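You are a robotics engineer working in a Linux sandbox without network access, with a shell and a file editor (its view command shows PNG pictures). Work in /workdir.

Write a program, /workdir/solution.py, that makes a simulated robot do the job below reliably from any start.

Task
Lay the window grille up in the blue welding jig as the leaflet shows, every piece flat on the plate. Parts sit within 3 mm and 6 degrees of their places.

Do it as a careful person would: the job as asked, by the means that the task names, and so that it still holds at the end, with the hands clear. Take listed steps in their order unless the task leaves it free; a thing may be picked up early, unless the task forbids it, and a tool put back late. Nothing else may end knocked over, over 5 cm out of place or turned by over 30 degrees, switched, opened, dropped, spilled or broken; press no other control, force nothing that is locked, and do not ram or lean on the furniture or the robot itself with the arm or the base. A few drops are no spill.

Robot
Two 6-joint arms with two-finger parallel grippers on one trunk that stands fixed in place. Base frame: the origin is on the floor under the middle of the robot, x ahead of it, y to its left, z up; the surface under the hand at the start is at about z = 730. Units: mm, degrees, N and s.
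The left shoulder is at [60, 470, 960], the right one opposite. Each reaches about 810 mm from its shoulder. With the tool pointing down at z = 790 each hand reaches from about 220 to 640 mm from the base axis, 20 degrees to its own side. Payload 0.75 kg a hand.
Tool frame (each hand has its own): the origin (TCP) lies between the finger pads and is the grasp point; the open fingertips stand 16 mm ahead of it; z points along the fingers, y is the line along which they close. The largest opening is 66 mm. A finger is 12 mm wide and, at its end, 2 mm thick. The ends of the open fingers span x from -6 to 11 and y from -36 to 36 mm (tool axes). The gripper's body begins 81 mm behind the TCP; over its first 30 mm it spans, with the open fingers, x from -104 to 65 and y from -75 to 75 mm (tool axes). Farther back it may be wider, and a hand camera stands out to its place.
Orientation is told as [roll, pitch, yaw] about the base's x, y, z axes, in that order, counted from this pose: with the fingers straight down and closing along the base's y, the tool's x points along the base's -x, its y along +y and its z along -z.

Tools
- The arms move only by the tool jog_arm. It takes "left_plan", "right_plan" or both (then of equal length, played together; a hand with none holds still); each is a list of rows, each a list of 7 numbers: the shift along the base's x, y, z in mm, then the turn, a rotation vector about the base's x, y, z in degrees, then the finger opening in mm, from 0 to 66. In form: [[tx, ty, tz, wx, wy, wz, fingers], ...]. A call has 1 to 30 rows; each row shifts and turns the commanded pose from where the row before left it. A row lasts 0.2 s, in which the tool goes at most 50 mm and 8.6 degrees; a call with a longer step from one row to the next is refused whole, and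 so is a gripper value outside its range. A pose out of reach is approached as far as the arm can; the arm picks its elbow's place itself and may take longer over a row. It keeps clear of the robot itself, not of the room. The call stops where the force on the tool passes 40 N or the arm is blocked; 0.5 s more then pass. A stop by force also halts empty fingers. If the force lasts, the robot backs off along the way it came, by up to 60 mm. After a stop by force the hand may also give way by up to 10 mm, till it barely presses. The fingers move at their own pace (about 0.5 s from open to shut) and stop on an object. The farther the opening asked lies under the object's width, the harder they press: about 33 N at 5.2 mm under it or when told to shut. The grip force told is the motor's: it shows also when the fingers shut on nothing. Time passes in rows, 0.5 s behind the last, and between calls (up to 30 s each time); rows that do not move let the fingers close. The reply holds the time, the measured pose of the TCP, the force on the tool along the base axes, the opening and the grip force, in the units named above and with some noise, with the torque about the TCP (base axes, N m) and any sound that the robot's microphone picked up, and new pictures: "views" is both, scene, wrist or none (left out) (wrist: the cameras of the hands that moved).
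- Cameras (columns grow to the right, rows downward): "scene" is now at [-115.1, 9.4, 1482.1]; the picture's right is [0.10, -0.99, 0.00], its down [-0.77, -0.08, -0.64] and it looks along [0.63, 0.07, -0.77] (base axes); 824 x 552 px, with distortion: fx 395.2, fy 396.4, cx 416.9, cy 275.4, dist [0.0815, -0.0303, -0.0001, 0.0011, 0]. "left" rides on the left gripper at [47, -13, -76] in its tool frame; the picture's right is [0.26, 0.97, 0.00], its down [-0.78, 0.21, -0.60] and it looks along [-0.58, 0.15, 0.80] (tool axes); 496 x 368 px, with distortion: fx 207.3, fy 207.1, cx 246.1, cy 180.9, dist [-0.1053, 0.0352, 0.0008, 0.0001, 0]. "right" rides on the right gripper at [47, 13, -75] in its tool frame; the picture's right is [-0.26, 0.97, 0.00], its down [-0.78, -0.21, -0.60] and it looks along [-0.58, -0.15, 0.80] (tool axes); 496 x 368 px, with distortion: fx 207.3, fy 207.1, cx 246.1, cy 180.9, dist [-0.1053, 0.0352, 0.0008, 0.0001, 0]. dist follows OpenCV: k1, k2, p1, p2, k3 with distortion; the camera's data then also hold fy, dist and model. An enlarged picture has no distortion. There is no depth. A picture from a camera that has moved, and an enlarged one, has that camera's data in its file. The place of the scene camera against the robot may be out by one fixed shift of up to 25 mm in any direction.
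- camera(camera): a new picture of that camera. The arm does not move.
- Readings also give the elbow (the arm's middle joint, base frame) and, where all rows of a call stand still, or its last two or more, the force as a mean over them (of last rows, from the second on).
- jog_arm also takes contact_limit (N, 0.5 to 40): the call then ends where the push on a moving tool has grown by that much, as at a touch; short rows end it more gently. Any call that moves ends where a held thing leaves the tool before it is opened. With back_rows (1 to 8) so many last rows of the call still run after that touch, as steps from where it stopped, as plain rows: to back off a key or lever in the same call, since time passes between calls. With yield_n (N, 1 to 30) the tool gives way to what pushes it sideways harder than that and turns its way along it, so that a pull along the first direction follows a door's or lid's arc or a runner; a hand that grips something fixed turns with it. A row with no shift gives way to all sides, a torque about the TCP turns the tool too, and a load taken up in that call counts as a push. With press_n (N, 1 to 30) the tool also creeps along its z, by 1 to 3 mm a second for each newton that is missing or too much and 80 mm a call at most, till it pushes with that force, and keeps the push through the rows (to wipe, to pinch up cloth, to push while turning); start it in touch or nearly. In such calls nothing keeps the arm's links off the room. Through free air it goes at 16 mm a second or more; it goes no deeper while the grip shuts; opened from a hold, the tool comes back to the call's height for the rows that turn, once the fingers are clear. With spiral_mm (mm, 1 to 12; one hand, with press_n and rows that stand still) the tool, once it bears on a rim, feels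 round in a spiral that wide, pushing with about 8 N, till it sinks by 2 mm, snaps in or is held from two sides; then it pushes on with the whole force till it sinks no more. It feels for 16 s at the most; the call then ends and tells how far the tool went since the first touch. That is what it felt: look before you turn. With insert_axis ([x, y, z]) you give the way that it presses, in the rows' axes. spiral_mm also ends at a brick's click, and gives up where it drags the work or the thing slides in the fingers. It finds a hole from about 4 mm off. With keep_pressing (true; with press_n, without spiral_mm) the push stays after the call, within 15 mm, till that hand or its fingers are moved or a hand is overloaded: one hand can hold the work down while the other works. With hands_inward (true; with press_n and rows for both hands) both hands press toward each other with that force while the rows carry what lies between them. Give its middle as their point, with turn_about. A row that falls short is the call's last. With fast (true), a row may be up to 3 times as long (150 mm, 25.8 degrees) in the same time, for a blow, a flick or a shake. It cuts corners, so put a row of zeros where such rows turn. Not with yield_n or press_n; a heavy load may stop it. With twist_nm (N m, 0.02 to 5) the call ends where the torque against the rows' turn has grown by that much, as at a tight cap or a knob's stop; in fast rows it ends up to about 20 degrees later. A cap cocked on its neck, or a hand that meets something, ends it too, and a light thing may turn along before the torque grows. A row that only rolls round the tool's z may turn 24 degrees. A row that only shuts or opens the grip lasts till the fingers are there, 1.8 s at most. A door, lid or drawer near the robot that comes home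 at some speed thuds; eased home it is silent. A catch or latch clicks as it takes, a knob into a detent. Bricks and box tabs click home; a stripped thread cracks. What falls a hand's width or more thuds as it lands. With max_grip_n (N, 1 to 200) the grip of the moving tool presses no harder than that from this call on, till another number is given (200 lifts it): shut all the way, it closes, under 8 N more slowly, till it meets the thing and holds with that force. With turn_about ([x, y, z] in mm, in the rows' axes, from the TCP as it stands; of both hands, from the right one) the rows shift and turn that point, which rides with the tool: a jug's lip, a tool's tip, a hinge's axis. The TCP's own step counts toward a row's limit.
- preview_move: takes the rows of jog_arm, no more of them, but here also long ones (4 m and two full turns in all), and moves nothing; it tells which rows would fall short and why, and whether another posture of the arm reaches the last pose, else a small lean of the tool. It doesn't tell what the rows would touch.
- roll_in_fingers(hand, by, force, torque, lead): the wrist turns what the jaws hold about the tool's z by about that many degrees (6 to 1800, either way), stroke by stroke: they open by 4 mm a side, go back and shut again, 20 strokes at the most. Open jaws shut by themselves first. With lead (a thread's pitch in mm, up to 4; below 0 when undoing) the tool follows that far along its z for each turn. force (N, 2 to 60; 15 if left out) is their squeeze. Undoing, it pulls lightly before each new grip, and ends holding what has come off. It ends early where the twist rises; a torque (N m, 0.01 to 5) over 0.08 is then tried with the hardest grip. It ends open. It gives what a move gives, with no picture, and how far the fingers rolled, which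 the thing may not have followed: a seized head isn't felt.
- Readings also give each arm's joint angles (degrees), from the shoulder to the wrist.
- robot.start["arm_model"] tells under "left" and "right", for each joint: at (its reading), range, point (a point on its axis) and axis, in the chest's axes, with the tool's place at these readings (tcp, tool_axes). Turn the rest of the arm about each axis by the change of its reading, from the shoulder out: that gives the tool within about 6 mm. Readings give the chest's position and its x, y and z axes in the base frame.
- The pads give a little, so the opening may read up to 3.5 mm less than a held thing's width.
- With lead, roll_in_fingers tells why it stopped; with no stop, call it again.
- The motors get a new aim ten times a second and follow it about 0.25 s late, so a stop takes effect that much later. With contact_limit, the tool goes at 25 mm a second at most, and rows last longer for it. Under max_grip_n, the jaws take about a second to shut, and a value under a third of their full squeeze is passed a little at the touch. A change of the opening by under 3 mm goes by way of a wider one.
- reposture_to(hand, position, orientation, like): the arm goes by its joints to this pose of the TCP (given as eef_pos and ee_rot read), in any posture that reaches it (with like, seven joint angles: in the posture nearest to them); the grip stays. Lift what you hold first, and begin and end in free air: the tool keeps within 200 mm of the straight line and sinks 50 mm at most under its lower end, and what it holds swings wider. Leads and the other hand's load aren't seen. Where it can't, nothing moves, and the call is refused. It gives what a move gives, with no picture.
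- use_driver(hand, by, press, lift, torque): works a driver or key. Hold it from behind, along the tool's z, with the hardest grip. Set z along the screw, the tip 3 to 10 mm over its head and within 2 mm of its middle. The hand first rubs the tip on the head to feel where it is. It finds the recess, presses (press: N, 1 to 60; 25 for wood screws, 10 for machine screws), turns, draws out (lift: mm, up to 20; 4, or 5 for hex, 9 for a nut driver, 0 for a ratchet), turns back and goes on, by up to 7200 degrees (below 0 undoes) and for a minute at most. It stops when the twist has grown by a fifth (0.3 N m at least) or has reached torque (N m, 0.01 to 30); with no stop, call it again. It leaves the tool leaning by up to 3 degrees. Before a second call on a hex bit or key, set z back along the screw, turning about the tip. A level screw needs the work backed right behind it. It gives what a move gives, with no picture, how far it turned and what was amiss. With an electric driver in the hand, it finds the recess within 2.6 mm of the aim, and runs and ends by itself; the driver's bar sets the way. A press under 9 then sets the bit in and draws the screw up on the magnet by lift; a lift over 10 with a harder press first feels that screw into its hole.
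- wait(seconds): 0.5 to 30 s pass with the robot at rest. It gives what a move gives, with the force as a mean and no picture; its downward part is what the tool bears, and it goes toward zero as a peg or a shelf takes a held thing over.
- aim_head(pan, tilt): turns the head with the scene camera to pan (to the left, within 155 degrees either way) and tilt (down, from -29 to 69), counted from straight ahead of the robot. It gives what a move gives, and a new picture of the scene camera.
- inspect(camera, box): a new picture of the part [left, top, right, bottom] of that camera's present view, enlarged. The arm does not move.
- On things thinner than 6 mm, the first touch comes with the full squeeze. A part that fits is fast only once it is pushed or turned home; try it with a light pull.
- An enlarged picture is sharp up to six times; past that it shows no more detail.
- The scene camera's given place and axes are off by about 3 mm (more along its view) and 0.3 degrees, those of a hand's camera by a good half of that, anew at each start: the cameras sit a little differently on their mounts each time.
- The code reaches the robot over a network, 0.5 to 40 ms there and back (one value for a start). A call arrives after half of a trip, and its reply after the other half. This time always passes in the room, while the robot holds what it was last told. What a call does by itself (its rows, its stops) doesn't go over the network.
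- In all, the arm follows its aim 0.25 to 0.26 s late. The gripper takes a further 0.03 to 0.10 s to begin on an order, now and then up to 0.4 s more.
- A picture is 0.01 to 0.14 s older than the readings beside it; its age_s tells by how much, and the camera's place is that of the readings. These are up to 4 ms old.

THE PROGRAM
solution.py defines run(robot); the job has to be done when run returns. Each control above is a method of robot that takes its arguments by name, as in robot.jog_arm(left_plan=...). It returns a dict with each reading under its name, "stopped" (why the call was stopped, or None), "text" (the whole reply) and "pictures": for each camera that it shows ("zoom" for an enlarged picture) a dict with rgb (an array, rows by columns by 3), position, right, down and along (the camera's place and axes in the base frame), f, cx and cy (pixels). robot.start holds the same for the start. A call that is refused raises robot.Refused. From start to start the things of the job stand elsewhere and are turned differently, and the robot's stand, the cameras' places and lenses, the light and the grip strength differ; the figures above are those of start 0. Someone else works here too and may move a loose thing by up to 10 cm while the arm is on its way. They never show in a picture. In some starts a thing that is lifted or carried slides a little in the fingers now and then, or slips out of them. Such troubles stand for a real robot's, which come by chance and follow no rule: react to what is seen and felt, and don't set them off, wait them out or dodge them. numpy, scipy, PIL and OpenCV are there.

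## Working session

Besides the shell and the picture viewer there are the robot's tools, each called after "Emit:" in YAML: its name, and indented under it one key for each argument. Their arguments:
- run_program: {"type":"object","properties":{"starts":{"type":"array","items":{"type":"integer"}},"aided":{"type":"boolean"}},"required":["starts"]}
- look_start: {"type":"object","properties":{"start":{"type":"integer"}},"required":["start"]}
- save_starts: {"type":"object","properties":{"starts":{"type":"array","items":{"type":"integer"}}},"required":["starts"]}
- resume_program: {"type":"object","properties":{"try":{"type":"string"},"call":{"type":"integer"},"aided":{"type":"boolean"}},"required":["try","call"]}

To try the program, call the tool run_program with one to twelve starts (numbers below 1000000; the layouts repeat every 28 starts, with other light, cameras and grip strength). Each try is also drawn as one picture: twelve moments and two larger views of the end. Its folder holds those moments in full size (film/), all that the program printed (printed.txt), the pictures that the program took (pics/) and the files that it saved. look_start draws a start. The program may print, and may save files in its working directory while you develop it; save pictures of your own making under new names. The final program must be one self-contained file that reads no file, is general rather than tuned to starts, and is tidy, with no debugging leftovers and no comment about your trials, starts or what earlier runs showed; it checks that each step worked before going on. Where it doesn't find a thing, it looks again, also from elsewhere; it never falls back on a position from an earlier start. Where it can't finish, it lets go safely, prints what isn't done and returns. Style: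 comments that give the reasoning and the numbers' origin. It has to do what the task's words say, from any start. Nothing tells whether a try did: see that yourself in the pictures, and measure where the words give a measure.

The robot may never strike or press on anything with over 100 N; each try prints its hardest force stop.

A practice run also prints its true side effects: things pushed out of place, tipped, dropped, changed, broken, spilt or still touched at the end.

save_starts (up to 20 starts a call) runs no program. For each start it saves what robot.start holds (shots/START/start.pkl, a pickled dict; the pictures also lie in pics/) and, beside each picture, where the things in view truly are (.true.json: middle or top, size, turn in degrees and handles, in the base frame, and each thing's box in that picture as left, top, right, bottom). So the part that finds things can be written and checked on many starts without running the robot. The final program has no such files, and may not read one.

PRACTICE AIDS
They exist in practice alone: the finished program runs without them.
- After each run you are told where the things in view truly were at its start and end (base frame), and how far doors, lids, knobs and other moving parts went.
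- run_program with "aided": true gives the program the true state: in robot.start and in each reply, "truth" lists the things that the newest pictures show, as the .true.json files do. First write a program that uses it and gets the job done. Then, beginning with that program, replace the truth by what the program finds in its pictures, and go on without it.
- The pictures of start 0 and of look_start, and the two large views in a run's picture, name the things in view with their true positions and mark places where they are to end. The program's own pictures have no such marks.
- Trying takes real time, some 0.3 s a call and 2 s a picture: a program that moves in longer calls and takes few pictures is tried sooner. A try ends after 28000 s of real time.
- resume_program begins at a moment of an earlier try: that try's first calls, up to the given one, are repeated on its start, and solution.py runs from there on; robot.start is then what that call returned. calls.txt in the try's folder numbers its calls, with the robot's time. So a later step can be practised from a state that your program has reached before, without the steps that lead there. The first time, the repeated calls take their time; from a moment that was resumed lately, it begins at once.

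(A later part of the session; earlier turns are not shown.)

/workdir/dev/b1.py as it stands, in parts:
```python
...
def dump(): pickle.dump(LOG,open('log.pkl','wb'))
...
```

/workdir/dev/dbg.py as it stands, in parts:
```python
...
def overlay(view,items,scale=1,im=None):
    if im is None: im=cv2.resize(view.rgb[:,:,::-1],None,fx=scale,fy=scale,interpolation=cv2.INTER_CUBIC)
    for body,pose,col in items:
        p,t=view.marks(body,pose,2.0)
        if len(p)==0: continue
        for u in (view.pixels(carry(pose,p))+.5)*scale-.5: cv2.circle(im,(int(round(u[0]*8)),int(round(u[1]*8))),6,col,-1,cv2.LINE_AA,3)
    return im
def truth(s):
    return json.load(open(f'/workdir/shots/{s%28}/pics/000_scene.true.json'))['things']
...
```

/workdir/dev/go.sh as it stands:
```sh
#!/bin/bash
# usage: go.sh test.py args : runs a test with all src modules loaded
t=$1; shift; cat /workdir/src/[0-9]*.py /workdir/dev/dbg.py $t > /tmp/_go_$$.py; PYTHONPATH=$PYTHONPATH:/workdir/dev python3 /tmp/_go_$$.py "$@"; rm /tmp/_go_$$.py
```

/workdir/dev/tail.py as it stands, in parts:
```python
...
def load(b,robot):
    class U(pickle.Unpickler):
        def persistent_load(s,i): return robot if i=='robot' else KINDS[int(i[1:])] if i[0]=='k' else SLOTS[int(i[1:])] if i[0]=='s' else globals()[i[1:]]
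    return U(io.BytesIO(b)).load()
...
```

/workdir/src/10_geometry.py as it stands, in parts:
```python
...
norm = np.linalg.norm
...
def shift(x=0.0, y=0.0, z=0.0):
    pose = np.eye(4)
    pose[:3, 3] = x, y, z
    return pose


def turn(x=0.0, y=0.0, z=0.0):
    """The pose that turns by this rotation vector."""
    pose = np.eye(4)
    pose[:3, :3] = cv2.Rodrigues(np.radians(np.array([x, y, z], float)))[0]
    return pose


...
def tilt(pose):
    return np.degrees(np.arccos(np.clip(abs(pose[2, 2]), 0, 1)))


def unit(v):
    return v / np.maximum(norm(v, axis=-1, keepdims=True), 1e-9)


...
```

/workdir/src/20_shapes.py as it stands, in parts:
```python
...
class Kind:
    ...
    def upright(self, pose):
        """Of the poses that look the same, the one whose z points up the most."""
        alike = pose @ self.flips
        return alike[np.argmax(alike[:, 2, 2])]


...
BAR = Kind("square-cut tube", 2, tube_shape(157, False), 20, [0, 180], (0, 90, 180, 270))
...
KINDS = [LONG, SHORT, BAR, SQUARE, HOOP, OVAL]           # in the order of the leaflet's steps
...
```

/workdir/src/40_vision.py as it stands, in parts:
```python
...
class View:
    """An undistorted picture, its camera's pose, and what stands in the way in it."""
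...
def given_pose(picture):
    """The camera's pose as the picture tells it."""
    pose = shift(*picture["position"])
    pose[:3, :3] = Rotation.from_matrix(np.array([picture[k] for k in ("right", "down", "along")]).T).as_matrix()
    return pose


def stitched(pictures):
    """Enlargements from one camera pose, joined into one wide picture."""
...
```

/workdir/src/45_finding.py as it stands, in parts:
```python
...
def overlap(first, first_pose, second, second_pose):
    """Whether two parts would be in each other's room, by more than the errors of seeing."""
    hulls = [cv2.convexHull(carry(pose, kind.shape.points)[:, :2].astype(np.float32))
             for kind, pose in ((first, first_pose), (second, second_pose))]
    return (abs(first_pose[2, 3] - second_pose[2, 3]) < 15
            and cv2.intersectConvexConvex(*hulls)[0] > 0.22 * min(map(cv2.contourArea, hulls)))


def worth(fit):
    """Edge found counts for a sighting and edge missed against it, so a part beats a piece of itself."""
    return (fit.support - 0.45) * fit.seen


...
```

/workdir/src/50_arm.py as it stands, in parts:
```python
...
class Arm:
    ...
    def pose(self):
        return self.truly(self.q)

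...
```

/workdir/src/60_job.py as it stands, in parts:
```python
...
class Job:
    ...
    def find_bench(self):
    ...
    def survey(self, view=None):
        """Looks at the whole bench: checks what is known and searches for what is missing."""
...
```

Emit:
run_program:
  starts: [0,1,2,3,4,5,6,7,8,9,10,11]

```text
start 0: the program ran to its end; ended at 5 s after 9 calls; force stops 0; side effects: none; picture: runs/019_start0/film.png
truly, at the start (base frame, mm): welding jig middle [578.0, 10.0, 754.0], turned -90.0 degrees; long mitred tube middle [713.0, 346.0, 752.0], turned -98.0 degrees; long mitred tube middle [469.0, 375.0, 752.0], turned 89.0 degrees; short mitred tube middle [562.0, 340.0, 752.0], turned -91.0 degrees; short mitred tube middle [374.0, 232.0, 752.0], turned 61.0 degrees; square-cut tube middle [620.0, 307.0, 752.0], turned -90.0 degrees; square-cut tube middle [663.0, 359.0, 752.0], turned -89.0 degrees; round hoop middle [410.0, -357.0, 752.0], turned -23.0 degrees; round hoop middle [657.0, -373.0, 752.0], turned 86.0 degrees; round hoop middle [496.0, -428.0, 749.0], turned -14.0 degrees; round hoop middle [619.0, -453.0, 740.0], turned -22.0 degrees; brass square middle [381.0, 8.0, 752.0], turned -133.0 degrees; brass square middle [597.0, -243.0, 752.0], turned 115.0 degrees; brass oval middle [320.0, -95.0, 740.0], turned -29.0 degrees; brass oval middle [512.0, -181.0, 752.0], turned 86.0 degrees; white job board middle [563.0, 10.0, 736.0], turned -90.0 degrees
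truly, at the end (base frame, mm): welding jig middle [578.0, 10.0, 754.0], turned -90.0 degrees; long mitred tube middle [713.0, 346.0, 752.0], turned -98.0 degrees; long mitred tube middle [469.0, 375.0, 752.0], turned 89.0 degrees; short mitred tube middle [562.0, 340.0, 752.0], turned -91.0 degrees; short mitred tube middle [374.0, 232.0, 752.0], turned 61.0 degrees; square-cut tube middle [620.0, 307.0, 752.0], turned -90.0 degrees; square-cut tube middle [663.0, 359.0, 752.0], turned -89.0 degrees; round hoop middle [410.0, -357.0, 752.0], turned -23.0 degrees; round hoop middle [657.0, -373.0, 752.0], turned 86.0 degrees; round hoop middle [496.0, -428.0, 749.0], turned -14.0 degrees; round hoop middle [619.0, -453.0, 740.0], turned -22.0 degrees; brass square middle [381.0, 8.0, 752.0], turned -133.0 degrees; brass square middle [597.0, -243.0, 752.0], turned 115.0 degrees; brass oval middle [320.0, -95.0, 740.0], turned -29.0 degrees; brass oval middle [512.0, -181.0, 752.0], turned 86.0 degrees; cloth middle [402.0, -561.0, 741.0], its own corners [[429.0, -601.0, 731.0], [463.0, -502.0, 731.0], [326.0, -480.0, 731.0], [337.0, -621.0, 733.0]], 54% lying open

start 1: the program ran to its end; ended at 5 s after 9 calls; force stops 0; side effects: none; picture: runs/019_start1/film.png
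truly, at the start (base frame, mm): welding jig middle [578.0, -90.0, 754.0], turned -90.0 degrees; long mitred tube middle [697.0, 283.0, 752.0], turned -84.0 degrees; long mitred tube middle [463.0, 207.0, 752.0], turned -90.0 degrees; short mitred tube middle [372.0, 259.0, 752.0], turned -93.0 degrees; short mitred tube middle [413.0, 207.0, 752.0], turned -90.0 degrees; square-cut tube middle [620.0, 207.0, 752.0], turned -90.0 degrees; square-cut tube middle [506.0, 171.0, 752.0], turned 90.0 degrees; round hoop middle [386.0, -171.0, 752.0], turned 137.0 degrees; round hoop middle [586.0, -294.0, 752.0], turned -179.0 degrees; round hoop middle [712.0, -461.0, 752.0], turned 162.0 degrees; round hoop middle [620.0, -514.0, 752.0], turned -5.0 degrees; brass square middle [352.0, -303.0, 748.0], turned 179.0 degrees; brass square middle [323.0, -380.0, 740.0], turned 74.0 degrees; brass oval middle [324.0, -55.0, 740.0], turned -135.0 degrees; brass oval middle [409.0, -475.0, 752.0], turned -91.0 degrees; white job board middle [563.0, -90.0, 736.0], turned -90.0 degrees
truly, at the end (base frame, mm): welding jig middle [578.0, -90.0, 754.0], turned -90.0 degrees; long mitred tube middle [697.0, 283.0, 752.0], turned -84.0 degrees; long mitred tube middle [463.0, 207.0, 752.0], turned -90.0 degrees; short mitred tube middle [372.0, 259.0, 752.0], turned -93.0 degrees; short mitred tube middle [413.0, 207.0, 752.0], turned -90.0 degrees; square-cut tube middle [620.0, 207.0, 752.0], turned -90.0 degrees; square-cut tube middle [506.0, 171.0, 752.0], turned 90.0 degrees; round hoop middle [386.0, -171.0, 752.0], turned 137.0 degrees; round hoop middle [586.0, -294.0, 752.0], turned -179.0 degrees; round hoop middle [712.0, -461.0, 752.0], turned 162.0 degrees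; round hoop middle [620.0, -514.0, 752.0], turned -5.0 degrees; brass square middle [352.0, -303.0, 748.0], turned 179.0 degrees; brass square middle [323.0, -380.0, 740.0], turned 74.0 degrees; brass oval middle [324.0, -55.0, 740.0], turned -135.0 degrees; brass oval middle [409.0, -475.0, 752.0], turned -91.0 degrees; cloth middle [402.0, -661.0, 741.0], its own corners [[429.0, -701.0, 731.0], [463.0, -602.0, 731.0], [326.0, -580.0, 731.0], [337.0, -721.0, 733.0]], 54% lying open

start 2: the program ran to its end; ended at 5 s after 9 calls; force stops 0; side effects: none; picture: runs/019_start2/film.png
truly, at the start (base frame, mm): welding jig middle [578.0, 10.0, 754.0], turned -90.0 degrees; long mitred tube middle [673.0, 307.0, 752.0], turned -90.0 degrees; long mitred tube middle [330.0, 243.0, 747.0], turned 73.0 degrees; short mitred tube middle [568.0, 307.0, 752.0], turned -90.0 degrees; short mitred tube middle [425.0, 280.0, 752.0], turned -92.0 degrees; square-cut tube middle [729.0, 253.0, 752.0], turned 101.0 degrees; square-cut tube middle [476.0, 319.0, 752.0], turned 85.0 degrees; round hoop middle [378.0, -225.0, 752.0], turned 136.0 degrees; round hoop middle [607.0, -455.0, 740.0], turned -161.0 degrees; round hoop middle [526.0, -296.0, 752.0], turned -103.0 degrees; round hoop middle [721.0, -300.0, 752.0], turned -71.0 degrees; brass square middle [464.0, -364.0, 752.0], turned 109.0 degrees; brass square middle [591.0, -364.0, 752.0], turned -170.0 degrees; brass oval middle [323.0, 33.0, 740.0], turned 79.0 degrees; brass oval middle [623.0, -226.0, 752.0], turned 46.0 degrees; white job board middle [563.0, 10.0, 736.0], turned -90.0 degrees
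truly, at the end (base frame, mm): welding jig middle [578.0, 10.0, 754.0], turned -90.0 degrees; long mitred tube middle [673.0, 307.0, 752.0], turned -90.0 degrees; long mitred tube middle [330.0, 243.0, 747.0], turned 73.0 degrees; short mitred tube middle [568.0, 307.0, 752.0], turned -90.0 degrees; short mitred tube middle [425.0, 280.0, 752.0], turned -92.0 degrees; square-cut tube middle [729.0, 253.0, 752.0], turned 101.0 degrees; square-cut tube middle [476.0, 319.0, 752.0], turned 85.0 degrees; round hoop middle [378.0, -225.0, 752.0], turned 136.0 degrees; round hoop middle [607.0, -455.0, 740.0], turned -161.0 degrees; round hoop middle [526.0, -296.0, 752.0], turned -103.0 degrees; round hoop middle [721.0, -300.0, 752.0], turned -71.0 degrees; brass square middle [464.0, -364.0, 752.0], turned 109.0 degrees; brass square middle [591.0, -364.0, 752.0], turned -170.0 degrees; brass oval middle [323.0, 33.0, 740.0], turned 79.0 degrees; brass oval middle [623.0, -226.0, 752.0], turned 46.0 degrees; cloth middle [402.0, -561.0, 741.0], its own corners [[429.0, -601.0, 731.0], [463.0, -502.0, 731.0], [326.0, -480.0, 731.0], [337.0, -621.0, 733.0]], 54% lying open

start 3: the program ran to its end; ended at 5 s after 9 calls; force stops 0; side effects: none; picture: runs/019_start3/film.png
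truly, at the start (base frame, mm): welding jig middle [578.0, 60.0, 754.0], turned -90.0 degrees; long mitred tube middle [673.0, 357.0, 752.0], turned -90.0 degrees; long mitred tube middle [327.0, 349.0, 746.0], turned -72.0 degrees; short mitred tube middle [560.0, 455.0, 752.0], turned 93.0 degrees; short mitred tube middle [493.0, 312.0, 752.0], turned -169.0 degrees; square-cut tube middle [614.0, 440.0, 752.0], turned 94.0 degrees; square-cut tube middle [483.0, 446.0, 752.0], turned 109.0 degrees; round hoop middle [350.0, -92.0, 748.0], turned 127.0 degrees; round hoop middle [621.0, -401.0, 740.0], turned 125.0 degrees; round hoop middle [718.0, -264.0, 752.0], turned -4.0 degrees; round hoop middle [431.0, -333.0, 752.0], turned -72.0 degrees; brass square middle [471.0, -237.0, 752.0], turned -167.0 degrees; brass square middle [351.0, -298.0, 748.0], turned -80.0 degrees; brass oval middle [389.0, 29.0, 752.0], turned 57.0 degrees; brass oval middle [513.0, -148.0, 752.0], turned 112.0 degrees; white job board middle [563.0, 60.0, 736.0], turned -90.0 degrees
truly, at the end (base frame, mm): welding jig middle [578.0, 60.0, 754.0], turned -90.0 degrees; long mitred tube middle [673.0, 357.0, 752.0], turned -90.0 degrees; long mitred tube middle [327.0, 349.0, 746.0], turned -72.0 degrees; short mitred tube middle [560.0, 455.0, 752.0], turned 93.0 degrees; short mitred tube middle [493.0, 312.0, 752.0], turned -169.0 degrees; square-cut tube middle [614.0, 440.0, 752.0], turned 94.0 degrees; square-cut tube middle [483.0, 446.0, 752.0], turned 109.0 degrees; round hoop middle [350.0, -92.0, 748.0], turned 127.0 degrees; round hoop middle [621.0, -401.0, 740.0], turned 125.0 degrees; round hoop middle [718.0, -264.0, 752.0], turned -4.0 degrees; round hoop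 middle [431.0, -333.0, 752.0], turned -72.0 degrees; brass square middle [471.0, -237.0, 752.0], turned -167.0 degrees; brass square middle [351.0, -298.0, 748.0], turned -80.0 degrees; brass oval middle [389.0, 29.0, 752.0], turned 57.0 degrees; brass oval middle [513.0, -148.0, 752.0], turned 112.0 degrees; cloth middle [402.0, -511.0, 741.0], its own corners [[429.0, -551.0, 731.0], [463.0, -452.0, 731.0], [326.0, -430.0, 731.0], [337.0, -571.0, 733.0]], 54% lying open

start 4: the program ran to its end; ended at 5 s after 9 calls; force stops 0; side effects: none; picture: runs/019_start4/film.png
truly, at the start (base frame, mm): welding jig middle [578.0, -90.0, 754.0], turned -90.0 degrees; long mitred tube middle [673.0, 207.0, 752.0], turned -90.0 degrees; long mitred tube middle [463.0, 207.0, 752.0], turned -90.0 degrees; short mitred tube middle [566.0, 235.0, 752.0], turned -97.0 degrees; short mitred tube middle [336.0, 179.0, 749.0], turned 35.0 degrees; square-cut tube middle [724.0, 196.0, 752.0], turned 90.0 degrees; square-cut tube middle [515.0, 207.0, 752.0], turned -90.0 degrees; round hoop middle [450.0, -338.0, 752.0], turned 155.0 degrees; round hoop middle [346.0, -356.0, 747.0], turned 98.0 degrees; round hoop middle [762.0, -342.0, 752.0], turned 90.0 degrees; round hoop middle [612.0, -527.0, 750.0], turned -113.0 degrees; brass square middle [369.0, -93.0, 752.0], turned -20.0 degrees; brass square middle [352.0, -428.0, 748.0], turned 62.0 degrees; brass oval middle [382.0, -194.0, 752.0], turned 123.0 degrees; brass oval middle [695.0, -436.0, 752.0], turned 100.0 degrees; white job board middle [563.0, -90.0, 736.0], turned -90.0 degrees
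truly, at the end (base frame, mm): welding jig middle [578.0, -90.0, 754.0], turned -90.0 degrees; long mitred tube middle [673.0, 207.0, 752.0], turned -90.0 degrees; long mitred tube middle [463.0, 207.0, 752.0], turned -90.0 degrees; short mitred tube middle [566.0, 235.0, 752.0], turned -97.0 degrees; short mitred tube middle [336.0, 179.0, 749.0], turned 35.0 degrees; square-cut tube middle [724.0, 196.0, 752.0], turned 90.0 degrees; square-cut tube middle [515.0, 207.0, 752.0], turned -90.0 degrees; round hoop middle [450.0, -338.0, 752.0], turned 155.0 degrees; round hoop middle [346.0, -356.0, 747.0], turned 98.0 degrees; round hoop middle [762.0, -342.0, 752.0], turned 90.0 degrees; round hoop middle [612.0, -527.0, 750.0], turned -113.0 degrees; brass square middle [369.0, -93.0, 752.0], turned -20.0 degrees; brass square middle [352.0, -428.0, 748.0], turned 62.0 degrees; brass oval middle [382.0, -194.0, 752.0], turned 123.0 degrees; brass oval middle [695.0, -436.0, 752.0], turned 100.0 degrees; cloth middle [402.0, -661.0, 741.0], its own corners [[429.0, -701.0, 731.0], [463.0, -602.0, 731.0], [326.0, -580.0, 731.0], [337.0, -721.0, 733.0]], 54% lying open

start 5: the program ran to its end; ended at 5 s after 9 calls; force stops 0; side effects: none; picture: runs/019_start5/film.png
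truly, at the start (base frame, mm): welding jig middle [578.0, 10.0, 754.0], turned -90.0 degrees; long mitred tube middle [734.0, 261.0, 752.0], turned -93.0 degrees; long mitred tube middle [463.0, 307.0, 752.0], turned -90.0 degrees; short mitred tube middle [568.0, 307.0, 752.0], turned -90.0 degrees; short mitred tube middle [335.0, 123.0, 740.0], turned 86.0 degrees; square-cut tube middle [631.0, 352.0, 752.0], turned -70.0 degrees; square-cut tube middle [342.0, 325.0, 749.0], turned 30.0 degrees; round hoop middle [627.0, -462.0, 740.0], turned -85.0 degrees; round hoop middle [337.0, -268.0, 740.0], turned 8.0 degrees; round hoop middle [748.0, -309.0, 752.0], turned -37.0 degrees; round hoop middle [531.0, -350.0, 752.0], turned 42.0 degrees; brass square middle [437.0, -271.0, 752.0], turned 118.0 degrees; brass square middle [394.0, -355.0, 752.0], turned -144.0 degrees; brass oval middle [629.0, -223.0, 752.0], turned -27.0 degrees; brass oval middle [384.0, -94.0, 752.0], turned 141.0 degrees; white job board middle [563.0, 10.0, 736.0], turned -90.0 degrees
truly, at the end (base frame, mm): welding jig middle [578.0, 10.0, 754.0], turned -90.0 degrees; long mitred tube middle [734.0, 261.0, 752.0], turned -93.0 degrees; long mitred tube middle [463.0, 307.0, 752.0], turned -90.0 degrees; short mitred tube middle [568.0, 307.0, 752.0], turned -90.0 degrees; short mitred tube middle [335.0, 123.0, 740.0], turned 86.0 degrees; square-cut tube middle [631.0, 352.0, 752.0], turned -70.0 degrees; square-cut tube middle [342.0, 325.0, 749.0], turned 30.0 degrees; round hoop middle [627.0, -462.0, 740.0], turned -85.0 degrees; round hoop middle [337.0, -268.0, 740.0], turned 8.0 degrees; round hoop middle [748.0, -309.0, 752.0], turned -37.0 degrees; round hoop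 middle [531.0, -350.0, 752.0], turned 42.0 degrees; brass square middle [437.0, -271.0, 752.0], turned 118.0 degrees; brass square middle [394.0, -355.0, 752.0], turned -144.0 degrees; brass oval middle [629.0, -223.0, 752.0], turned -27.0 degrees; brass oval middle [384.0, -94.0, 752.0], turned 141.0 degrees; cloth middle [402.0, -561.0, 741.0], its own corners [[429.0, -601.0, 731.0], [463.0, -502.0, 731.0], [326.0, -480.0, 731.0], [337.0, -621.0, 733.0]], 54% lying open

start 6: the program ran to its end; ended at 5 s after 9 calls; force stops 0; side effects: none; picture: runs/019_start6/film.png
truly, at the start (base frame, mm): welding jig middle [578.0, -40.0, 754.0], turned -90.0 degrees; long mitred tube middle [735.0, 322.0, 752.0], turned 125.0 degrees; long mitred tube middle [463.0, 257.0, 752.0], turned -90.0 degrees; short mitred tube middle [568.0, 257.0, 752.0], turned -90.0 degrees; short mitred tube middle [345.0, 146.0, 750.0], turned -155.0 degrees; square-cut tube middle [622.0, 307.0, 752.0], turned -88.0 degrees; square-cut tube middle [414.0, 356.0, 752.0], turned -81.0 degrees; round hoop middle [351.0, -260.0, 748.0], turned -125.0 degrees; round hoop middle [335.0, -368.0, 740.0], turned 172.0 degrees; round hoop middle [622.0, -253.0, 752.0], turned -104.0 degrees; round hoop middle [624.0, -484.0, 748.0], turned -36.0 degrees; brass square middle [415.0, -384.0, 752.0], turned -7.0 degrees; brass square middle [534.0, -432.0, 752.0], turned -130.0 degrees; brass oval middle [314.0, -162.0, 740.0], turned -5.0 degrees; brass oval middle [743.0, -372.0, 752.0], turned -163.0 degrees; white job board middle [563.0, -40.0, 736.0], turned -90.0 degrees
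truly, at the end (base frame, mm): welding jig middle [578.0, -40.0, 754.0], turned -90.0 degrees; long mitred tube middle [735.0, 322.0, 752.0], turned 125.0 degrees; long mitred tube middle [463.0, 257.0, 752.0], turned -90.0 degrees; short mitred tube middle [568.0, 257.0, 752.0], turned -90.0 degrees; short mitred tube middle [345.0, 146.0, 750.0], turned -155.0 degrees; square-cut tube middle [622.0, 307.0, 752.0], turned -88.0 degrees; square-cut tube middle [414.0, 356.0, 752.0], turned -81.0 degrees; round hoop middle [351.0, -260.0, 748.0], turned -125.0 degrees; round hoop middle [335.0, -368.0, 740.0], turned 172.0 degrees; round hoop middle [622.0, -253.0, 752.0], turned -104.0 degrees; round hoop middle [624.0, -484.0, 748.0], turned -36.0 degrees; brass square middle [415.0, -384.0, 752.0], turned -7.0 degrees; brass square middle [534.0, -432.0, 752.0], turned -130.0 degrees; brass oval middle [314.0, -162.0, 740.0], turned -5.0 degrees; brass oval middle [743.0, -372.0, 752.0], turned -163.0 degrees; cloth middle [402.0, -611.0, 741.0], its own corners [[429.0, -651.0, 731.0], [463.0, -552.0, 731.0], [326.0, -530.0, 731.0], [337.0, -671.0, 733.0]], 54% lying open

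start 7: the program ran to its end; ended at 5 s after 9 calls; force stops 0; side effects: none; picture: runs/019_start7/film.png
truly, at the start (base frame, mm): welding jig middle [578.0, 10.0, 754.0], turned -90.0 degrees; long mitred tube middle [771.0, 306.0, 751.0], turned -170.0 degrees; long mitred tube middle [345.0, 366.0, 748.0], turned 77.0 degrees; short mitred tube middle [555.0, 189.0, 752.0], turned 177.0 degrees; short mitred tube middle [408.0, -14.0, 752.0], turned -98.0 degrees; square-cut tube middle [620.0, 307.0, 752.0], turned -90.0 degrees; square-cut tube middle [499.0, 326.0, 752.0], turned -104.0 degrees; round hoop middle [331.0, -51.0, 740.0], turned 32.0 degrees; round hoop middle [427.0, -381.0, 752.0], turned -88.0 degrees; round hoop middle [498.0, -186.0, 752.0], turned -93.0 degrees; round hoop middle [650.0, -182.0, 752.0], turned -66.0 degrees; brass square middle [391.0, -183.0, 752.0], turned -1.0 degrees; brass square middle [545.0, -306.0, 752.0], turned -7.0 degrees; brass oval middle [401.0, -279.0, 752.0], turned 79.0 degrees; brass oval middle [699.0, -359.0, 752.0], turned 66.0 degrees; white job board middle [563.0, 10.0, 736.0], turned -90.0 degrees
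truly, at the end (base frame, mm): welding jig middle [578.0, 10.0, 754.0], turned -90.0 degrees; long mitred tube middle [771.0, 306.0, 751.0], turned -170.0 degrees; long mitred tube middle [345.0, 366.0, 748.0], turned 77.0 degrees; short mitred tube middle [555.0, 189.0, 752.0], turned 177.0 degrees; short mitred tube middle [408.0, -14.0, 752.0], turned -98.0 degrees; square-cut tube middle [620.0, 307.0, 752.0], turned -90.0 degrees; square-cut tube middle [499.0, 326.0, 752.0], turned -104.0 degrees; round hoop middle [331.0, -51.0, 740.0], turned 32.0 degrees; round hoop middle [427.0, -381.0, 752.0], turned -88.0 degrees; round hoop middle [498.0, -186.0, 752.0], turned -93.0 degrees; round hoop middle [650.0, -182.0, 752.0], turned -66.0 degrees; brass square middle [391.0, -183.0, 752.0], turned -1.0 degrees; brass square middle [545.0, -306.0, 752.0], turned -7.0 degrees; brass oval middle [401.0, -279.0, 752.0], turned 79.0 degrees; brass oval middle [699.0, -359.0, 752.0], turned 66.0 degrees; cloth middle [402.0, -561.0, 741.0], its own corners [[429.0, -601.0, 731.0], [463.0, -502.0, 731.0], [326.0, -480.0, 731.0], [337.0, -621.0, 733.0]], 54% lying open

start 8: the program ran to its end; ended at 6 s after 9 calls; force stops 0; side effects: none; picture: runs/019_start8/film.png
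truly, at the start (base frame, mm): welding jig middle [563.0, 24.0, 754.0], turned -2.0 degrees; long mitred tube middle [658.0, 364.0, 752.0], turned -92.0 degrees; long mitred tube middle [720.0, 340.0, 752.0], turned -96.0 degrees; short mitred tube middle [560.0, 390.0, 752.0], turned -90.0 degrees; short mitred tube middle [476.0, 300.0, 752.0], turned 63.0 degrees; square-cut tube middle [610.0, 367.0, 752.0], turned 86.0 degrees; square-cut tube middle [331.0, 240.0, 740.0], turned 94.0 degrees; round hoop middle [524.0, -429.0, 749.0], turned 129.0 degrees; round hoop middle [633.0, -463.0, 740.0], turned -37.0 degrees; round hoop middle [694.0, -371.0, 752.0], turned -167.0 degrees; round hoop middle [512.0, -185.0, 752.0], turned -24.0 degrees; brass square middle [627.0, -176.0, 752.0], turned 5.0 degrees; brass square middle [351.0, -208.0, 748.0], turned 83.0 degrees; brass oval middle [349.0, 80.0, 749.0], turned -70.0 degrees; brass oval middle [554.0, -283.0, 752.0], turned 49.0 degrees; white job board middle [563.0, 10.0, 736.0], turned -90.0 degrees
truly, at the end (base frame, mm): welding jig middle [563.0, 24.0, 754.0], turned -2.0 degrees; long mitred tube middle [658.0, 364.0, 752.0], turned -92.0 degrees; long mitred tube middle [720.0, 340.0, 752.0], turned -96.0 degrees; short mitred tube middle [560.0, 390.0, 752.0], turned -90.0 degrees; short mitred tube middle [476.0, 300.0, 752.0], turned 63.0 degrees; square-cut tube middle [610.0, 367.0, 752.0], turned 86.0 degrees; square-cut tube middle [331.0, 240.0, 740.0], turned 94.0 degrees; round hoop middle [524.0, -429.0, 749.0], turned 129.0 degrees; round hoop middle [633.0, -463.0, 740.0], turned -37.0 degrees; round hoop middle [694.0, -371.0, 752.0], turned -167.0 degrees; round hoop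 middle [512.0, -185.0, 752.0], turned -24.0 degrees; brass square middle [627.0, -176.0, 752.0], turned 5.0 degrees; brass square middle [351.0, -208.0, 748.0], turned 83.0 degrees; brass oval middle [349.0, 80.0, 749.0], turned -70.0 degrees; brass oval middle [554.0, -283.0, 752.0], turned 49.0 degrees; cloth middle [402.0, -561.0, 741.0], its own corners [[429.0, -601.0, 731.0], [463.0, -502.0, 731.0], [326.0, -480.0, 731.0], [337.0, -621.0, 733.0]], 54% lying open

start 9: the program ran to its end; ended at 5 s after 9 calls; force stops 0; side effects: none; picture: runs/019_start9/film.png
truly, at the start (base frame, mm): welding jig middle [578.0, 60.0, 754.0], turned -90.0 degrees; long mitred tube middle [659.0, 376.0, 752.0], turned 88.0 degrees; long mitred tube middle [305.0, 334.0, 740.0], turned -108.0 degrees; short mitred tube middle [568.0, 357.0, 752.0], turned -90.0 degrees; short mitred tube middle [413.0, 357.0, 752.0], turned -90.0 degrees; square-cut tube middle [459.0, 424.0, 752.0], turned -97.0 degrees; square-cut tube middle [515.0, 357.0, 752.0], turned -90.0 degrees; round hoop middle [381.0, 86.0, 752.0], turned -12.0 degrees; round hoop middle [454.0, -365.0, 752.0], turned -171.0 degrees; round hoop middle [384.0, -118.0, 752.0], turned -133.0 degrees; round hoop middle [675.0, -128.0, 752.0], turned 101.0 degrees; brass square middle [450.0, -230.0, 752.0], turned 17.0 degrees; brass square middle [384.0, -308.0, 752.0], turned -60.0 degrees; brass oval middle [327.0, -23.0, 740.0], turned -124.0 degrees; brass oval middle [592.0, -337.0, 752.0], turned 34.0 degrees; white job board middle [563.0, 60.0, 736.0], turned -90.0 degrees
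truly, at the end (base frame, mm): welding jig middle [578.0, 60.0, 754.0], turned -90.0 degrees; long mitred tube middle [659.0, 376.0, 752.0], turned 88.0 degrees; long mitred tube middle [305.0, 334.0, 740.0], turned -108.0 degrees; short mitred tube middle [568.0, 357.0, 752.0], turned -90.0 degrees; short mitred tube middle [413.0, 357.0, 752.0], turned -90.0 degrees; square-cut tube middle [459.0, 424.0, 752.0], turned -97.0 degrees; square-cut tube middle [515.0, 357.0, 752.0], turned -90.0 degrees; round hoop middle [381.0, 86.0, 752.0], turned -12.0 degrees; round hoop middle [454.0, -365.0, 752.0], turned -171.0 degrees; round hoop middle [384.0, -118.0, 752.0], turned -133.0 degrees; round hoop middle [675.0, -128.0, 752.0], turned 101.0 degrees; brass square middle [450.0, -230.0, 752.0], turned 17.0 degrees; brass square middle [384.0, -308.0, 752.0], turned -60.0 degrees; brass oval middle [327.0, -23.0, 740.0], turned -124.0 degrees; brass oval middle [592.0, -337.0, 752.0], turned 34.0 degrees; cloth middle [402.0, -511.0, 741.0], its own corners [[429.0, -551.0, 731.0], [463.0, -452.0, 731.0], [326.0, -430.0, 731.0], [337.0, -571.0, 733.0]], 54% lying open

start 10: the program ran to its end; ended at 5 s after 9 calls; force stops 0; side effects: none; picture: runs/019_start10/film.png
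truly, at the start (base frame, mm): welding jig middle [578.0, -40.0, 754.0], turned -90.0 degrees; long mitred tube middle [727.0, 323.0, 752.0], turned -75.0 degrees; long mitred tube middle [347.0, 236.0, 740.0], turned 91.0 degrees; short mitred tube middle [568.0, 257.0, 752.0], turned -90.0 degrees; short mitred tube middle [413.0, 257.0, 752.0], turned -90.0 degrees; square-cut tube middle [620.0, 257.0, 752.0], turned -90.0 degrees; square-cut tube middle [493.0, 301.0, 752.0], turned -119.0 degrees; round hoop middle [335.0, -194.0, 740.0], turned 53.0 degrees; round hoop middle [535.0, -495.0, 746.0], turned 87.0 degrees; round hoop middle [541.0, -328.0, 752.0], turned 74.0 degrees; round hoop middle [626.0, -477.0, 750.0], turned 116.0 degrees; brass square middle [716.0, -256.0, 752.0], turned -3.0 degrees; brass square middle [723.0, -357.0, 752.0], turned -127.0 degrees; brass oval middle [405.0, -72.0, 752.0], turned 173.0 degrees; brass oval middle [351.0, -300.0, 749.0], turned -125.0 degrees; white job board middle [563.0, -40.0, 736.0], turned -90.0 degrees
truly, at the end (base frame, mm): welding jig middle [578.0, -40.0, 754.0], turned -90.0 degrees; long mitred tube middle [727.0, 323.0, 752.0], turned -75.0 degrees; long mitred tube middle [347.0, 236.0, 740.0], turned 91.0 degrees; short mitred tube middle [568.0, 257.0, 752.0], turned -90.0 degrees; short mitred tube middle [413.0, 257.0, 752.0], turned -90.0 degrees; square-cut tube middle [620.0, 257.0, 752.0], turned -90.0 degrees; square-cut tube middle [493.0, 301.0, 752.0], turned -119.0 degrees; round hoop middle [335.0, -194.0, 740.0], turned 53.0 degrees; round hoop middle [535.0, -495.0, 746.0], turned 87.0 degrees; round hoop middle [541.0, -328.0, 752.0], turned 74.0 degrees; round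 hoop middle [626.0, -477.0, 750.0], turned 116.0 degrees; brass square middle [716.0, -256.0, 752.0], turned -3.0 degrees; brass square middle [723.0, -357.0, 752.0], turned -127.0 degrees; brass oval middle [405.0, -72.0, 752.0], turned 173.0 degrees; brass oval middle [351.0, -300.0, 749.0], turned -125.0 degrees; cloth middle [402.0, -611.0, 741.0], its own corners [[429.0, -651.0, 731.0], [463.0, -552.0, 731.0], [326.0, -530.0, 731.0], [337.0, -671.0, 733.0]], 54% lying open

start 11: the program ran to its end; ended at 5 s after 9 calls; force stops 0; side effects: none; picture: runs/019_start11/film.png
truly, at the start (base frame, mm): welding jig middle [578.0, 10.0, 754.0], turned -90.0 degrees; long mitred tube middle [728.0, 370.0, 752.0], turned -108.0 degrees; long mitred tube middle [463.0, 307.0, 752.0], turned -90.0 degrees; short mitred tube middle [568.0, 307.0, 752.0], turned -90.0 degrees; short mitred tube middle [349.0, 259.0, 750.0], turned -50.0 degrees; square-cut tube middle [636.0, 303.0, 752.0], turned 101.0 degrees; square-cut tube middle [515.0, 307.0, 752.0], turned -90.0 degrees; round hoop middle [605.0, -237.0, 752.0], turned -22.0 degrees; round hoop middle [418.0, -263.0, 752.0], turned 66.0 degrees; round hoop middle [699.0, -258.0, 752.0], turned 91.0 degrees; round hoop middle [575.0, -329.0, 752.0], turned 139.0 degrees; brass square middle [394.0, -22.0, 752.0], turned -14.0 degrees; brass square middle [327.0, -234.0, 740.0], turned -50.0 degrees; brass oval middle [348.0, -147.0, 749.0], turned 94.0 degrees; brass oval middle [447.0, -370.0, 752.0], turned -12.0 degrees; white job board middle [563.0, 10.0, 736.0], turned -90.0 degrees
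truly, at the end (base frame, mm): welding jig middle [578.0, 10.0, 754.0], turned -90.0 degrees; long mitred tube middle [728.0, 370.0, 752.0], turned -108.0 degrees; long mitred tube middle [463.0, 307.0, 752.0], turned -90.0 degrees; short mitred tube middle [568.0, 307.0, 752.0], turned -90.0 degrees; short mitred tube middle [349.0, 259.0, 750.0], turned -50.0 degrees; square-cut tube middle [636.0, 303.0, 752.0], turned 101.0 degrees; square-cut tube middle [515.0, 307.0, 752.0], turned -90.0 degrees; round hoop middle [605.0, -237.0, 752.0], turned -22.0 degrees; round hoop middle [418.0, -263.0, 752.0], turned 66.0 degrees; round hoop middle [699.0, -258.0, 752.0], turned 91.0 degrees; round hoop middle [575.0, -329.0, 752.0], turned 139.0 degrees; brass square middle [394.0, -22.0, 752.0], turned -14.0 degrees; brass square middle [327.0, -234.0, 740.0], turned -50.0 degrees; brass oval middle [348.0, -147.0, 749.0], turned 94.0 degrees; brass oval middle [447.0, -370.0, 752.0], turned -12.0 degrees; cloth middle [402.0, -561.0, 741.0], its own corners [[429.0, -601.0, 731.0], [463.0, -502.0, 731.0], [326.0, -480.0, 731.0], [337.0, -621.0, 733.0]], 54% lying open
```

```bash
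cd /workdir && ls runs/019_start0/pics; cat >> dev/dbg.py <<'EOF'
def load_pic(path):
    d=json.load(open(path[:-4]+'.json')); d['rgb']=cv2.imread(path)[:,:,::-1].copy(); return d
def survey_view(folder):
    P=stitched([load_pic(f) for f in sorted(glob.glob(folder+'/pics/*_zoom.png'))[:6]]); return View(P,given_pose(P))
SH={'long mitred tube':'LONG','short mitred tube':'SHORT','square-cut tube':'BAR','brass square':'SQUARE','round hoop':'HOOP','brass oval':'OVAL'}
EOF
cat > dev/t1.py <<'EOF'
for s in map(int,sys.argv[1:]):
    v=survey_view(sorted(glob.glob(f'/workdir/runs/0[12][90]_start{s}'))[-1]); t0=time.time()
    bench=find_bench(v,730); t1=time.time()
    if bench is None: print(s,'NO BENCH'); continue
    j=Job.__new__(Job); j.arms=[]; j.parts=[]; j.jig,j.board=bench
    fits={}
    _fp=find_parts
    def find_parts(*a,**k):
        r=_fp(*a,**k)
        for kk,f in r: fits[tuple(f.pose[:3,3].round(3))]=f
        return r
    j.survey(v); find_parts=_fp
    tr=[t for t in truth(s) if t['name'] in SH]; tj=[t for t in truth(s) if t['name']=='welding jig'][0]
    off=j.jig[:3,3]-tj['centre']; out=[]; sup=[]; used=set()
    for p in j.parts:
        f=fits.get(tuple(p.pose[:3,3].round(3))); su=f.support if f else 0
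        i,t=min([(i,t) for i,t in enumerate(tr) if t['name']==p.kind.name],key=lambda t:norm(p.pose[:3,3]-off-t[1]['centre']))
        e=p.pose[:3,3]-off-t['centre']; tt=t['tilt']%90 if p.kind is BAR else t['tilt']
        if norm(e)>15: out.append('FALSE %s %s t%.0f s%.2f'%(SH[p.kind.name],(p.pose[:3,3]-off).round().astype(int),tilt(p.pose),su)); continue
        used.add(i); sup.append(su)
        if norm(e)>3.5 or abs(tilt(p.pose)-tt)>4: out.append('off %s %s e%s t%.0f/%.0f s%.2f'%(SH[p.kind.name],np.array(t['centre']).astype(int),e.round().astype(int),tilt(p.pose),tt,su))
    out+=['MISSED %s %s t%d'%(SH[t['name']],np.array(t['centre']).astype(int),t['tilt']) for i,t in enumerate(tr) if i not in used]
    print(s,'time %.0f %.0f'%(t1-t0,time.time()-t1),'low',np.sort(sup)[:3],'; '.join(out),flush=True)
    cv2.imwrite(f'/tmp/sv{s}.jpg',overlay(v,[(p.kind.body,p.pose,(0,0,255)) for p in j.parts]))
    pickle.dump((v.pose,j.jig,j.board,off),open(f'/tmp/bench{s}.pkl','wb'))
EOF
export OMP_NUM_THREADS=1 OPENBLAS_NUM_THREADS=1; (dev/go.sh dev/t1.py 0 1 2 3 4 5 > /tmp/o1 2>&1 &  dev/go.sh dev/t1.py 6 7 8 9 10 11 > /tmp/o2 2>&1; wait); cat /tmp/o1 /tmp/o2
```

```text
000_left.json
000_left.png
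000_right.json
000_right.png
000_scene.json
000_scene.png
003_scene.json
003_scene.png
004_zoom.json
004_zoom.png
005_zoom.json
005_zoom.png
006_zoom.json
006_zoom.png
007_zoom.json
007_zoom.png
008_zoom.json
008_zoom.png
009_zoom.json
009_zoom.png
0 time 3 13 low [ 0.54  0.59  0.64] 
1 time 2 13 low [ 0.59  0.62  0.64] off SQUARE [ 352 -303  748] e[-2  1  2] t32/27 s0.66; FALSE HOOP [ 765 -199  748] t38 s0.70; MISSED HOOP [ 620 -514  752] t0
2 time 2 12 low [ 0.55  0.59  0.62] off OVAL [ 323   33  740] e[-3  0  3] t1/0 s0.74
3 time 2 13 low [ 0.56  0.59  0.62] off HOOP [350 -92 748] e[-3  1  2] t20/20 s0.72
4 time 2 15 low [ 0.57  0.57  0.58] 
5 time 3 13 low [ 0.60  0.60  0.61] off HOOP [ 337 -268  740] e[-3  0  4] t2/0 s0.73
6 time 3 12 low [ 0.57  0.60  0.60] off HOOP [ 351 -260  748] e[-2  1  3] t21/21 s0.72; off HOOP [ 335 -368  740] e[-4  2  4] t1/0 s0.73
7 time 2 12 low [ 0.62  0.63  0.63] off LONG [ 345  366  748] e[-3 -1  0] t15/13 s0.71; FALSE OVAL [ 764 -124  750] t39 s0.71; off LONG [ 771  306  751] e[ 3  3  0] t3/6 s0.64; MISSED OVAL [ 699 -359  752] t0
8 time 3 16 low [ 0.63  0.64  0.66] off SQUARE [ 351 -208  748] e[-3  1  2] t24/23 s0.66
9 time 3 13 low [ 0.55  0.60  0.62] off OVAL [327 -23 740] e[-3 -1  3] t1/0 s0.70
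10 time 2 14 low [ 0.56  0.61  0.64] 
11 time 2 12 low [ 0.58  0.64  0.66] 
```

View /tmp/sv1.jpg

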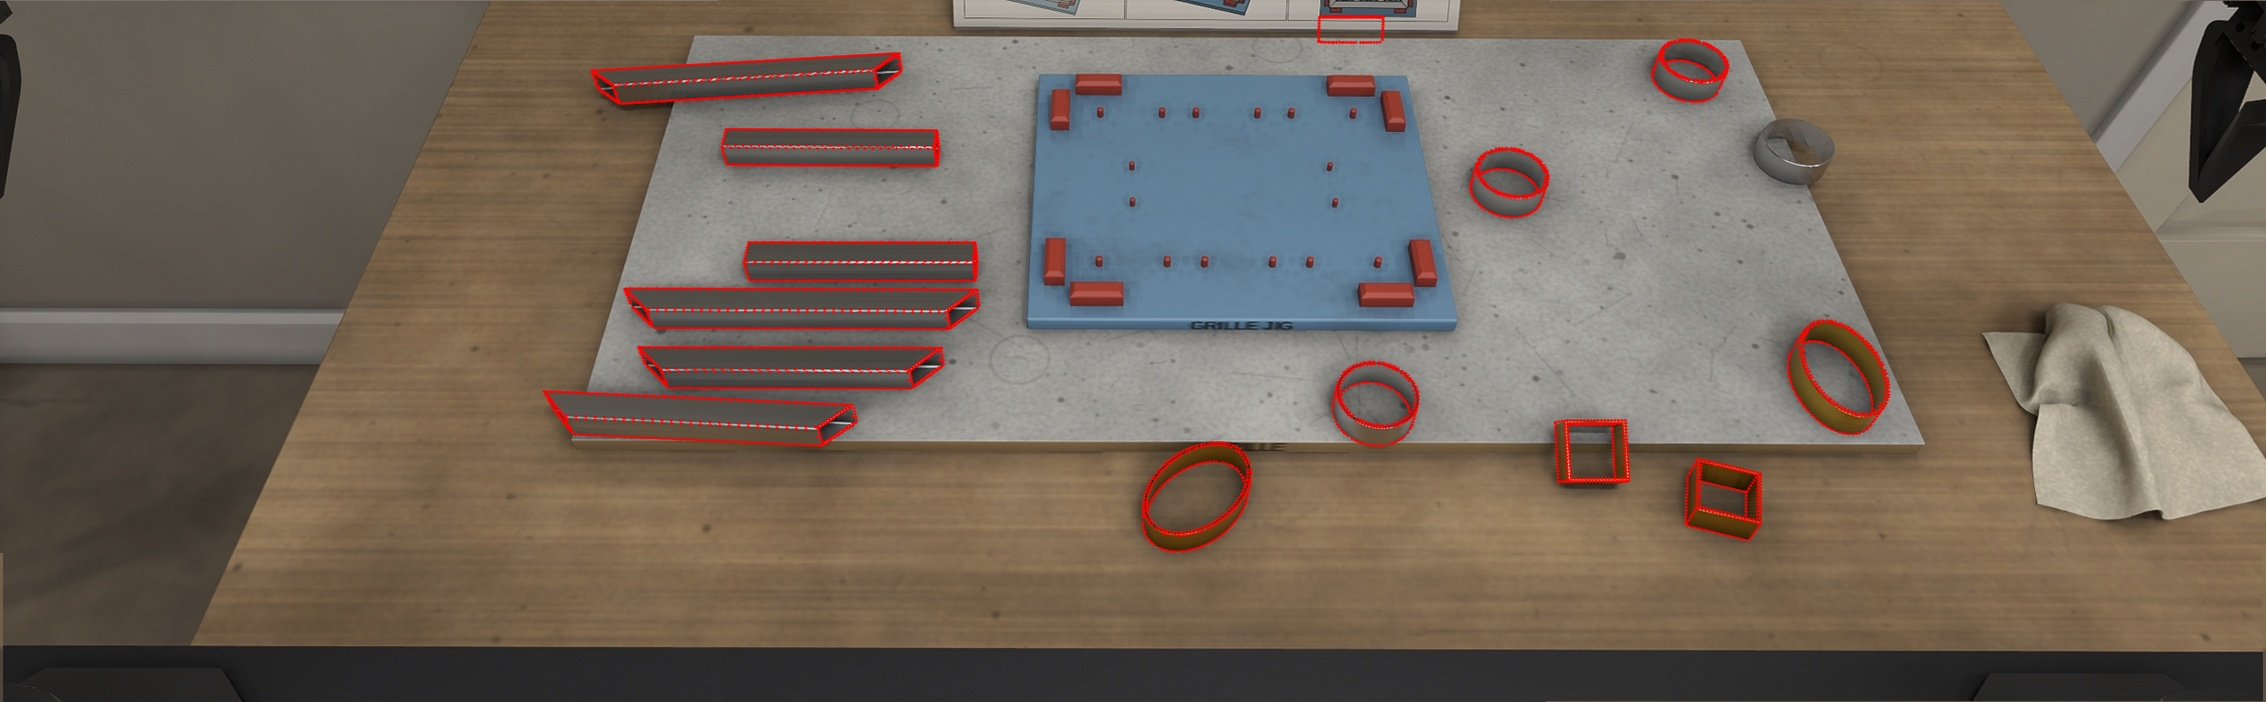

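```bash
cd /workdir && cat > dev/t2.py <<'EOF'
for s in map(int,sys.argv[1:]):
    v=survey_view(sorted(glob.glob(f'/workdir/runs/0[12][90]_start{s}'))[-1])
    v.pose,jig,board,off=pickle.load(open(f'/tmp/bench{s}.pkl','rb'))
    j=Job.__new__(Job); j.arms=[]; j.parts=[]; j.jig,j.board=jig,board
    tr=[t for t in truth(s) if t['name'] in SH]
    allf=[]
    _s=sightings
    def sightings(view,kind,*a):
        r=_s(view,kind,*a); allf.extend((kind,f) for f in r); return r
    j.survey(v); sightings=_s
    best={}; false=[]
    for k,f in allf:
        d=[norm(f.pose[:3,3]-off-t['centre']) for t in tr]; i=int(np.argmin(d))
        sight=np.degrees(np.arcsin(unit(v.pose[:3,3]-f.pose[:3,3])@k.upright(f.pose)[:3,2]))
        if d[i]<7 and tr[i]['name']==k.name:
            if i not in best or worth(f)>worth(best[i][1]): best[i]=(k,f)
        elif not any(overlap(k,f.pose,[kk for kk in KINDS if kk.name==t['name']][0],shift(*(off+t['centre']))@turn(z=t['yaw'])) for t in tr): false.append((f.support,'%s%s t%.0f el%.0f s%.2f/%.0f'%(SH[k.name][:2],(f.pose[:2,3]-off[:2]).round().astype(int),tilt(f.pose),sight,f.support,f.seen)))
    print(s,len(best),'low:',['%s %.2f/%.0f'%(SH[k.name][:2],f.support,f.seen) for k,f in sorted(best.values(),key=lambda x:x[1].support)[:3]],'false:',[x[1] for x in sorted(false)[::-1][:4]],flush=True)
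EOF
export OMP_NUM_THREADS=1 OPENBLAS_NUM_THREADS=1; (dev/go.sh dev/t2.py 0 1 2 3 4 5 > /tmp/o1 2>&1 &  dev/go.sh dev/t2.py 6 7 8 9 10 11 > /tmp/o2 2>&1; wait); cat /tmp/o1 /tmp/o2 | tr -d "'"
```

```text
0 14 low: [SQ 0.56/423, SQ 0.59/402, HO 0.65/407] false: [SQ[ 774  134] t39 el-1 s0.62/259, HO[ 763 -139] t34 el5 s0.55/293, OV[ 761  151] t39 el1 s0.51/401, OV[ 784  152] t26 el13 s0.51/383]
1 14 low: [SQ 0.58/415, HO 0.62/402, OV 0.63/533] false: [HO[ 772 -207] t38 el1 s0.71/293, OV[ 763 -211] t38 el1 s0.70/421, SH[ 701 -907] t0 el30 s0.53/358, SH[ 446  205] t90 el38 s0.51/625]
2 14 low: [SQ 0.55/405, SQ 0.57/399, HO 0.61/400] false: [HO[ 774 -117] t33 el6 s0.56/294, HO[ 773  142] t39 el0 s0.55/192, LO[ 747 -886] t0 el31 s0.46/468, LO[ 714 -856] t0 el32 s0.45/495]
3 14 low: [SQ 0.57/410, SQ 0.61/438, HO 0.62/413] false: [HO[ 762  195] t38 el1 s0.59/291, SQ[ 762  185] t39 el1 s0.51/294, OV[ 762  201] t37 el3 s0.51/410, LO[ 810 -700] t0 el32 s0.49/382]
4 14 low: [SQ 0.58/424, OV 0.58/559, HO 0.59/403] false: [HO[ 765 -224] t39 el1 s0.69/291, SQ[ 776 -212] t39 el1 s0.58/265, SH[ 791  131] t87 el-1 s0.58/315, BA[ 497  207] t0 el48 s0.55/598]
5 14 low: [OV 0.58/577, HO 0.58/402, SQ 0.58/413] false: [HO[ 766 -111] t39 el1 s0.65/293, HO[ 763  119] t39 el1 s0.55/293, OV[ 774 -126] t29 el10 s0.44/430, BA[ 791  150] t12 el26 s0.43/590]
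6 14 low: [OV 0.56/513, SQ 0.59/410, SQ 0.61/402] false: [LO[ 420 -818] t90 el-26 s0.71/162, OV[ 764 -179] t38 el1 s0.62/408, HO[ 763 -188] t35 el4 s0.59/293, LO[ 754 -728] t0 el33 s0.54/472]
7 14 low: [OV 0.61/488, SQ 0.62/405, LO 0.62/395] false: [HO[ 775 -127] t33 el6 s0.56/294, SQ[ 761  131] t39 el1 s0.52/284, HO[ 765 -109] t37 el2 s0.51/293, OV[ 760  153] t39 el1 s0.50/408]
8 14 low: [HO 0.64/363, SQ 0.64/402, OV 0.64/604] false: [OV[ 762 -150] t39 el1 s0.65/412, HO[ 775 -109] t33 el6 s0.64/294, SQ[ 779 -103] t31 el7 s0.54/267, LO[ 679  364] t0 el39 s0.52/720]
9 14 low: [SQ 0.55/413, SQ 0.57/415, OV 0.61/508] false: [HO[ 772  196] t39 el0 s0.60/157, HO[775 -68] t33 el6 s0.54/297, OV[ 760  197] t39 el1 s0.54/401, BA[ 549  356] t0 el44 s0.52/582]
10 14 low: [SQ 0.56/393, SQ 0.62/393, OV 0.65/575] false: [LO[ 424 -818] t90 el-26 s0.68/170, HO[ 765 -166] t39 el1 s0.67/291, SH[ 585  257] t0 el44 s0.52/550, SH[ 798 -785] t0 el31 s0.49/390]
11 14 low: [SQ 0.58/423, OV 0.63/553, HO 0.66/419] false: [BA[ 497  301] t0 el46 s0.57/588, SH[ 842  432] t90 el-34 s0.57/225, LO[ 830  272] t89 el29 s0.55/278, SH[ 497  321] t90 el-38 s0.55/605]
```

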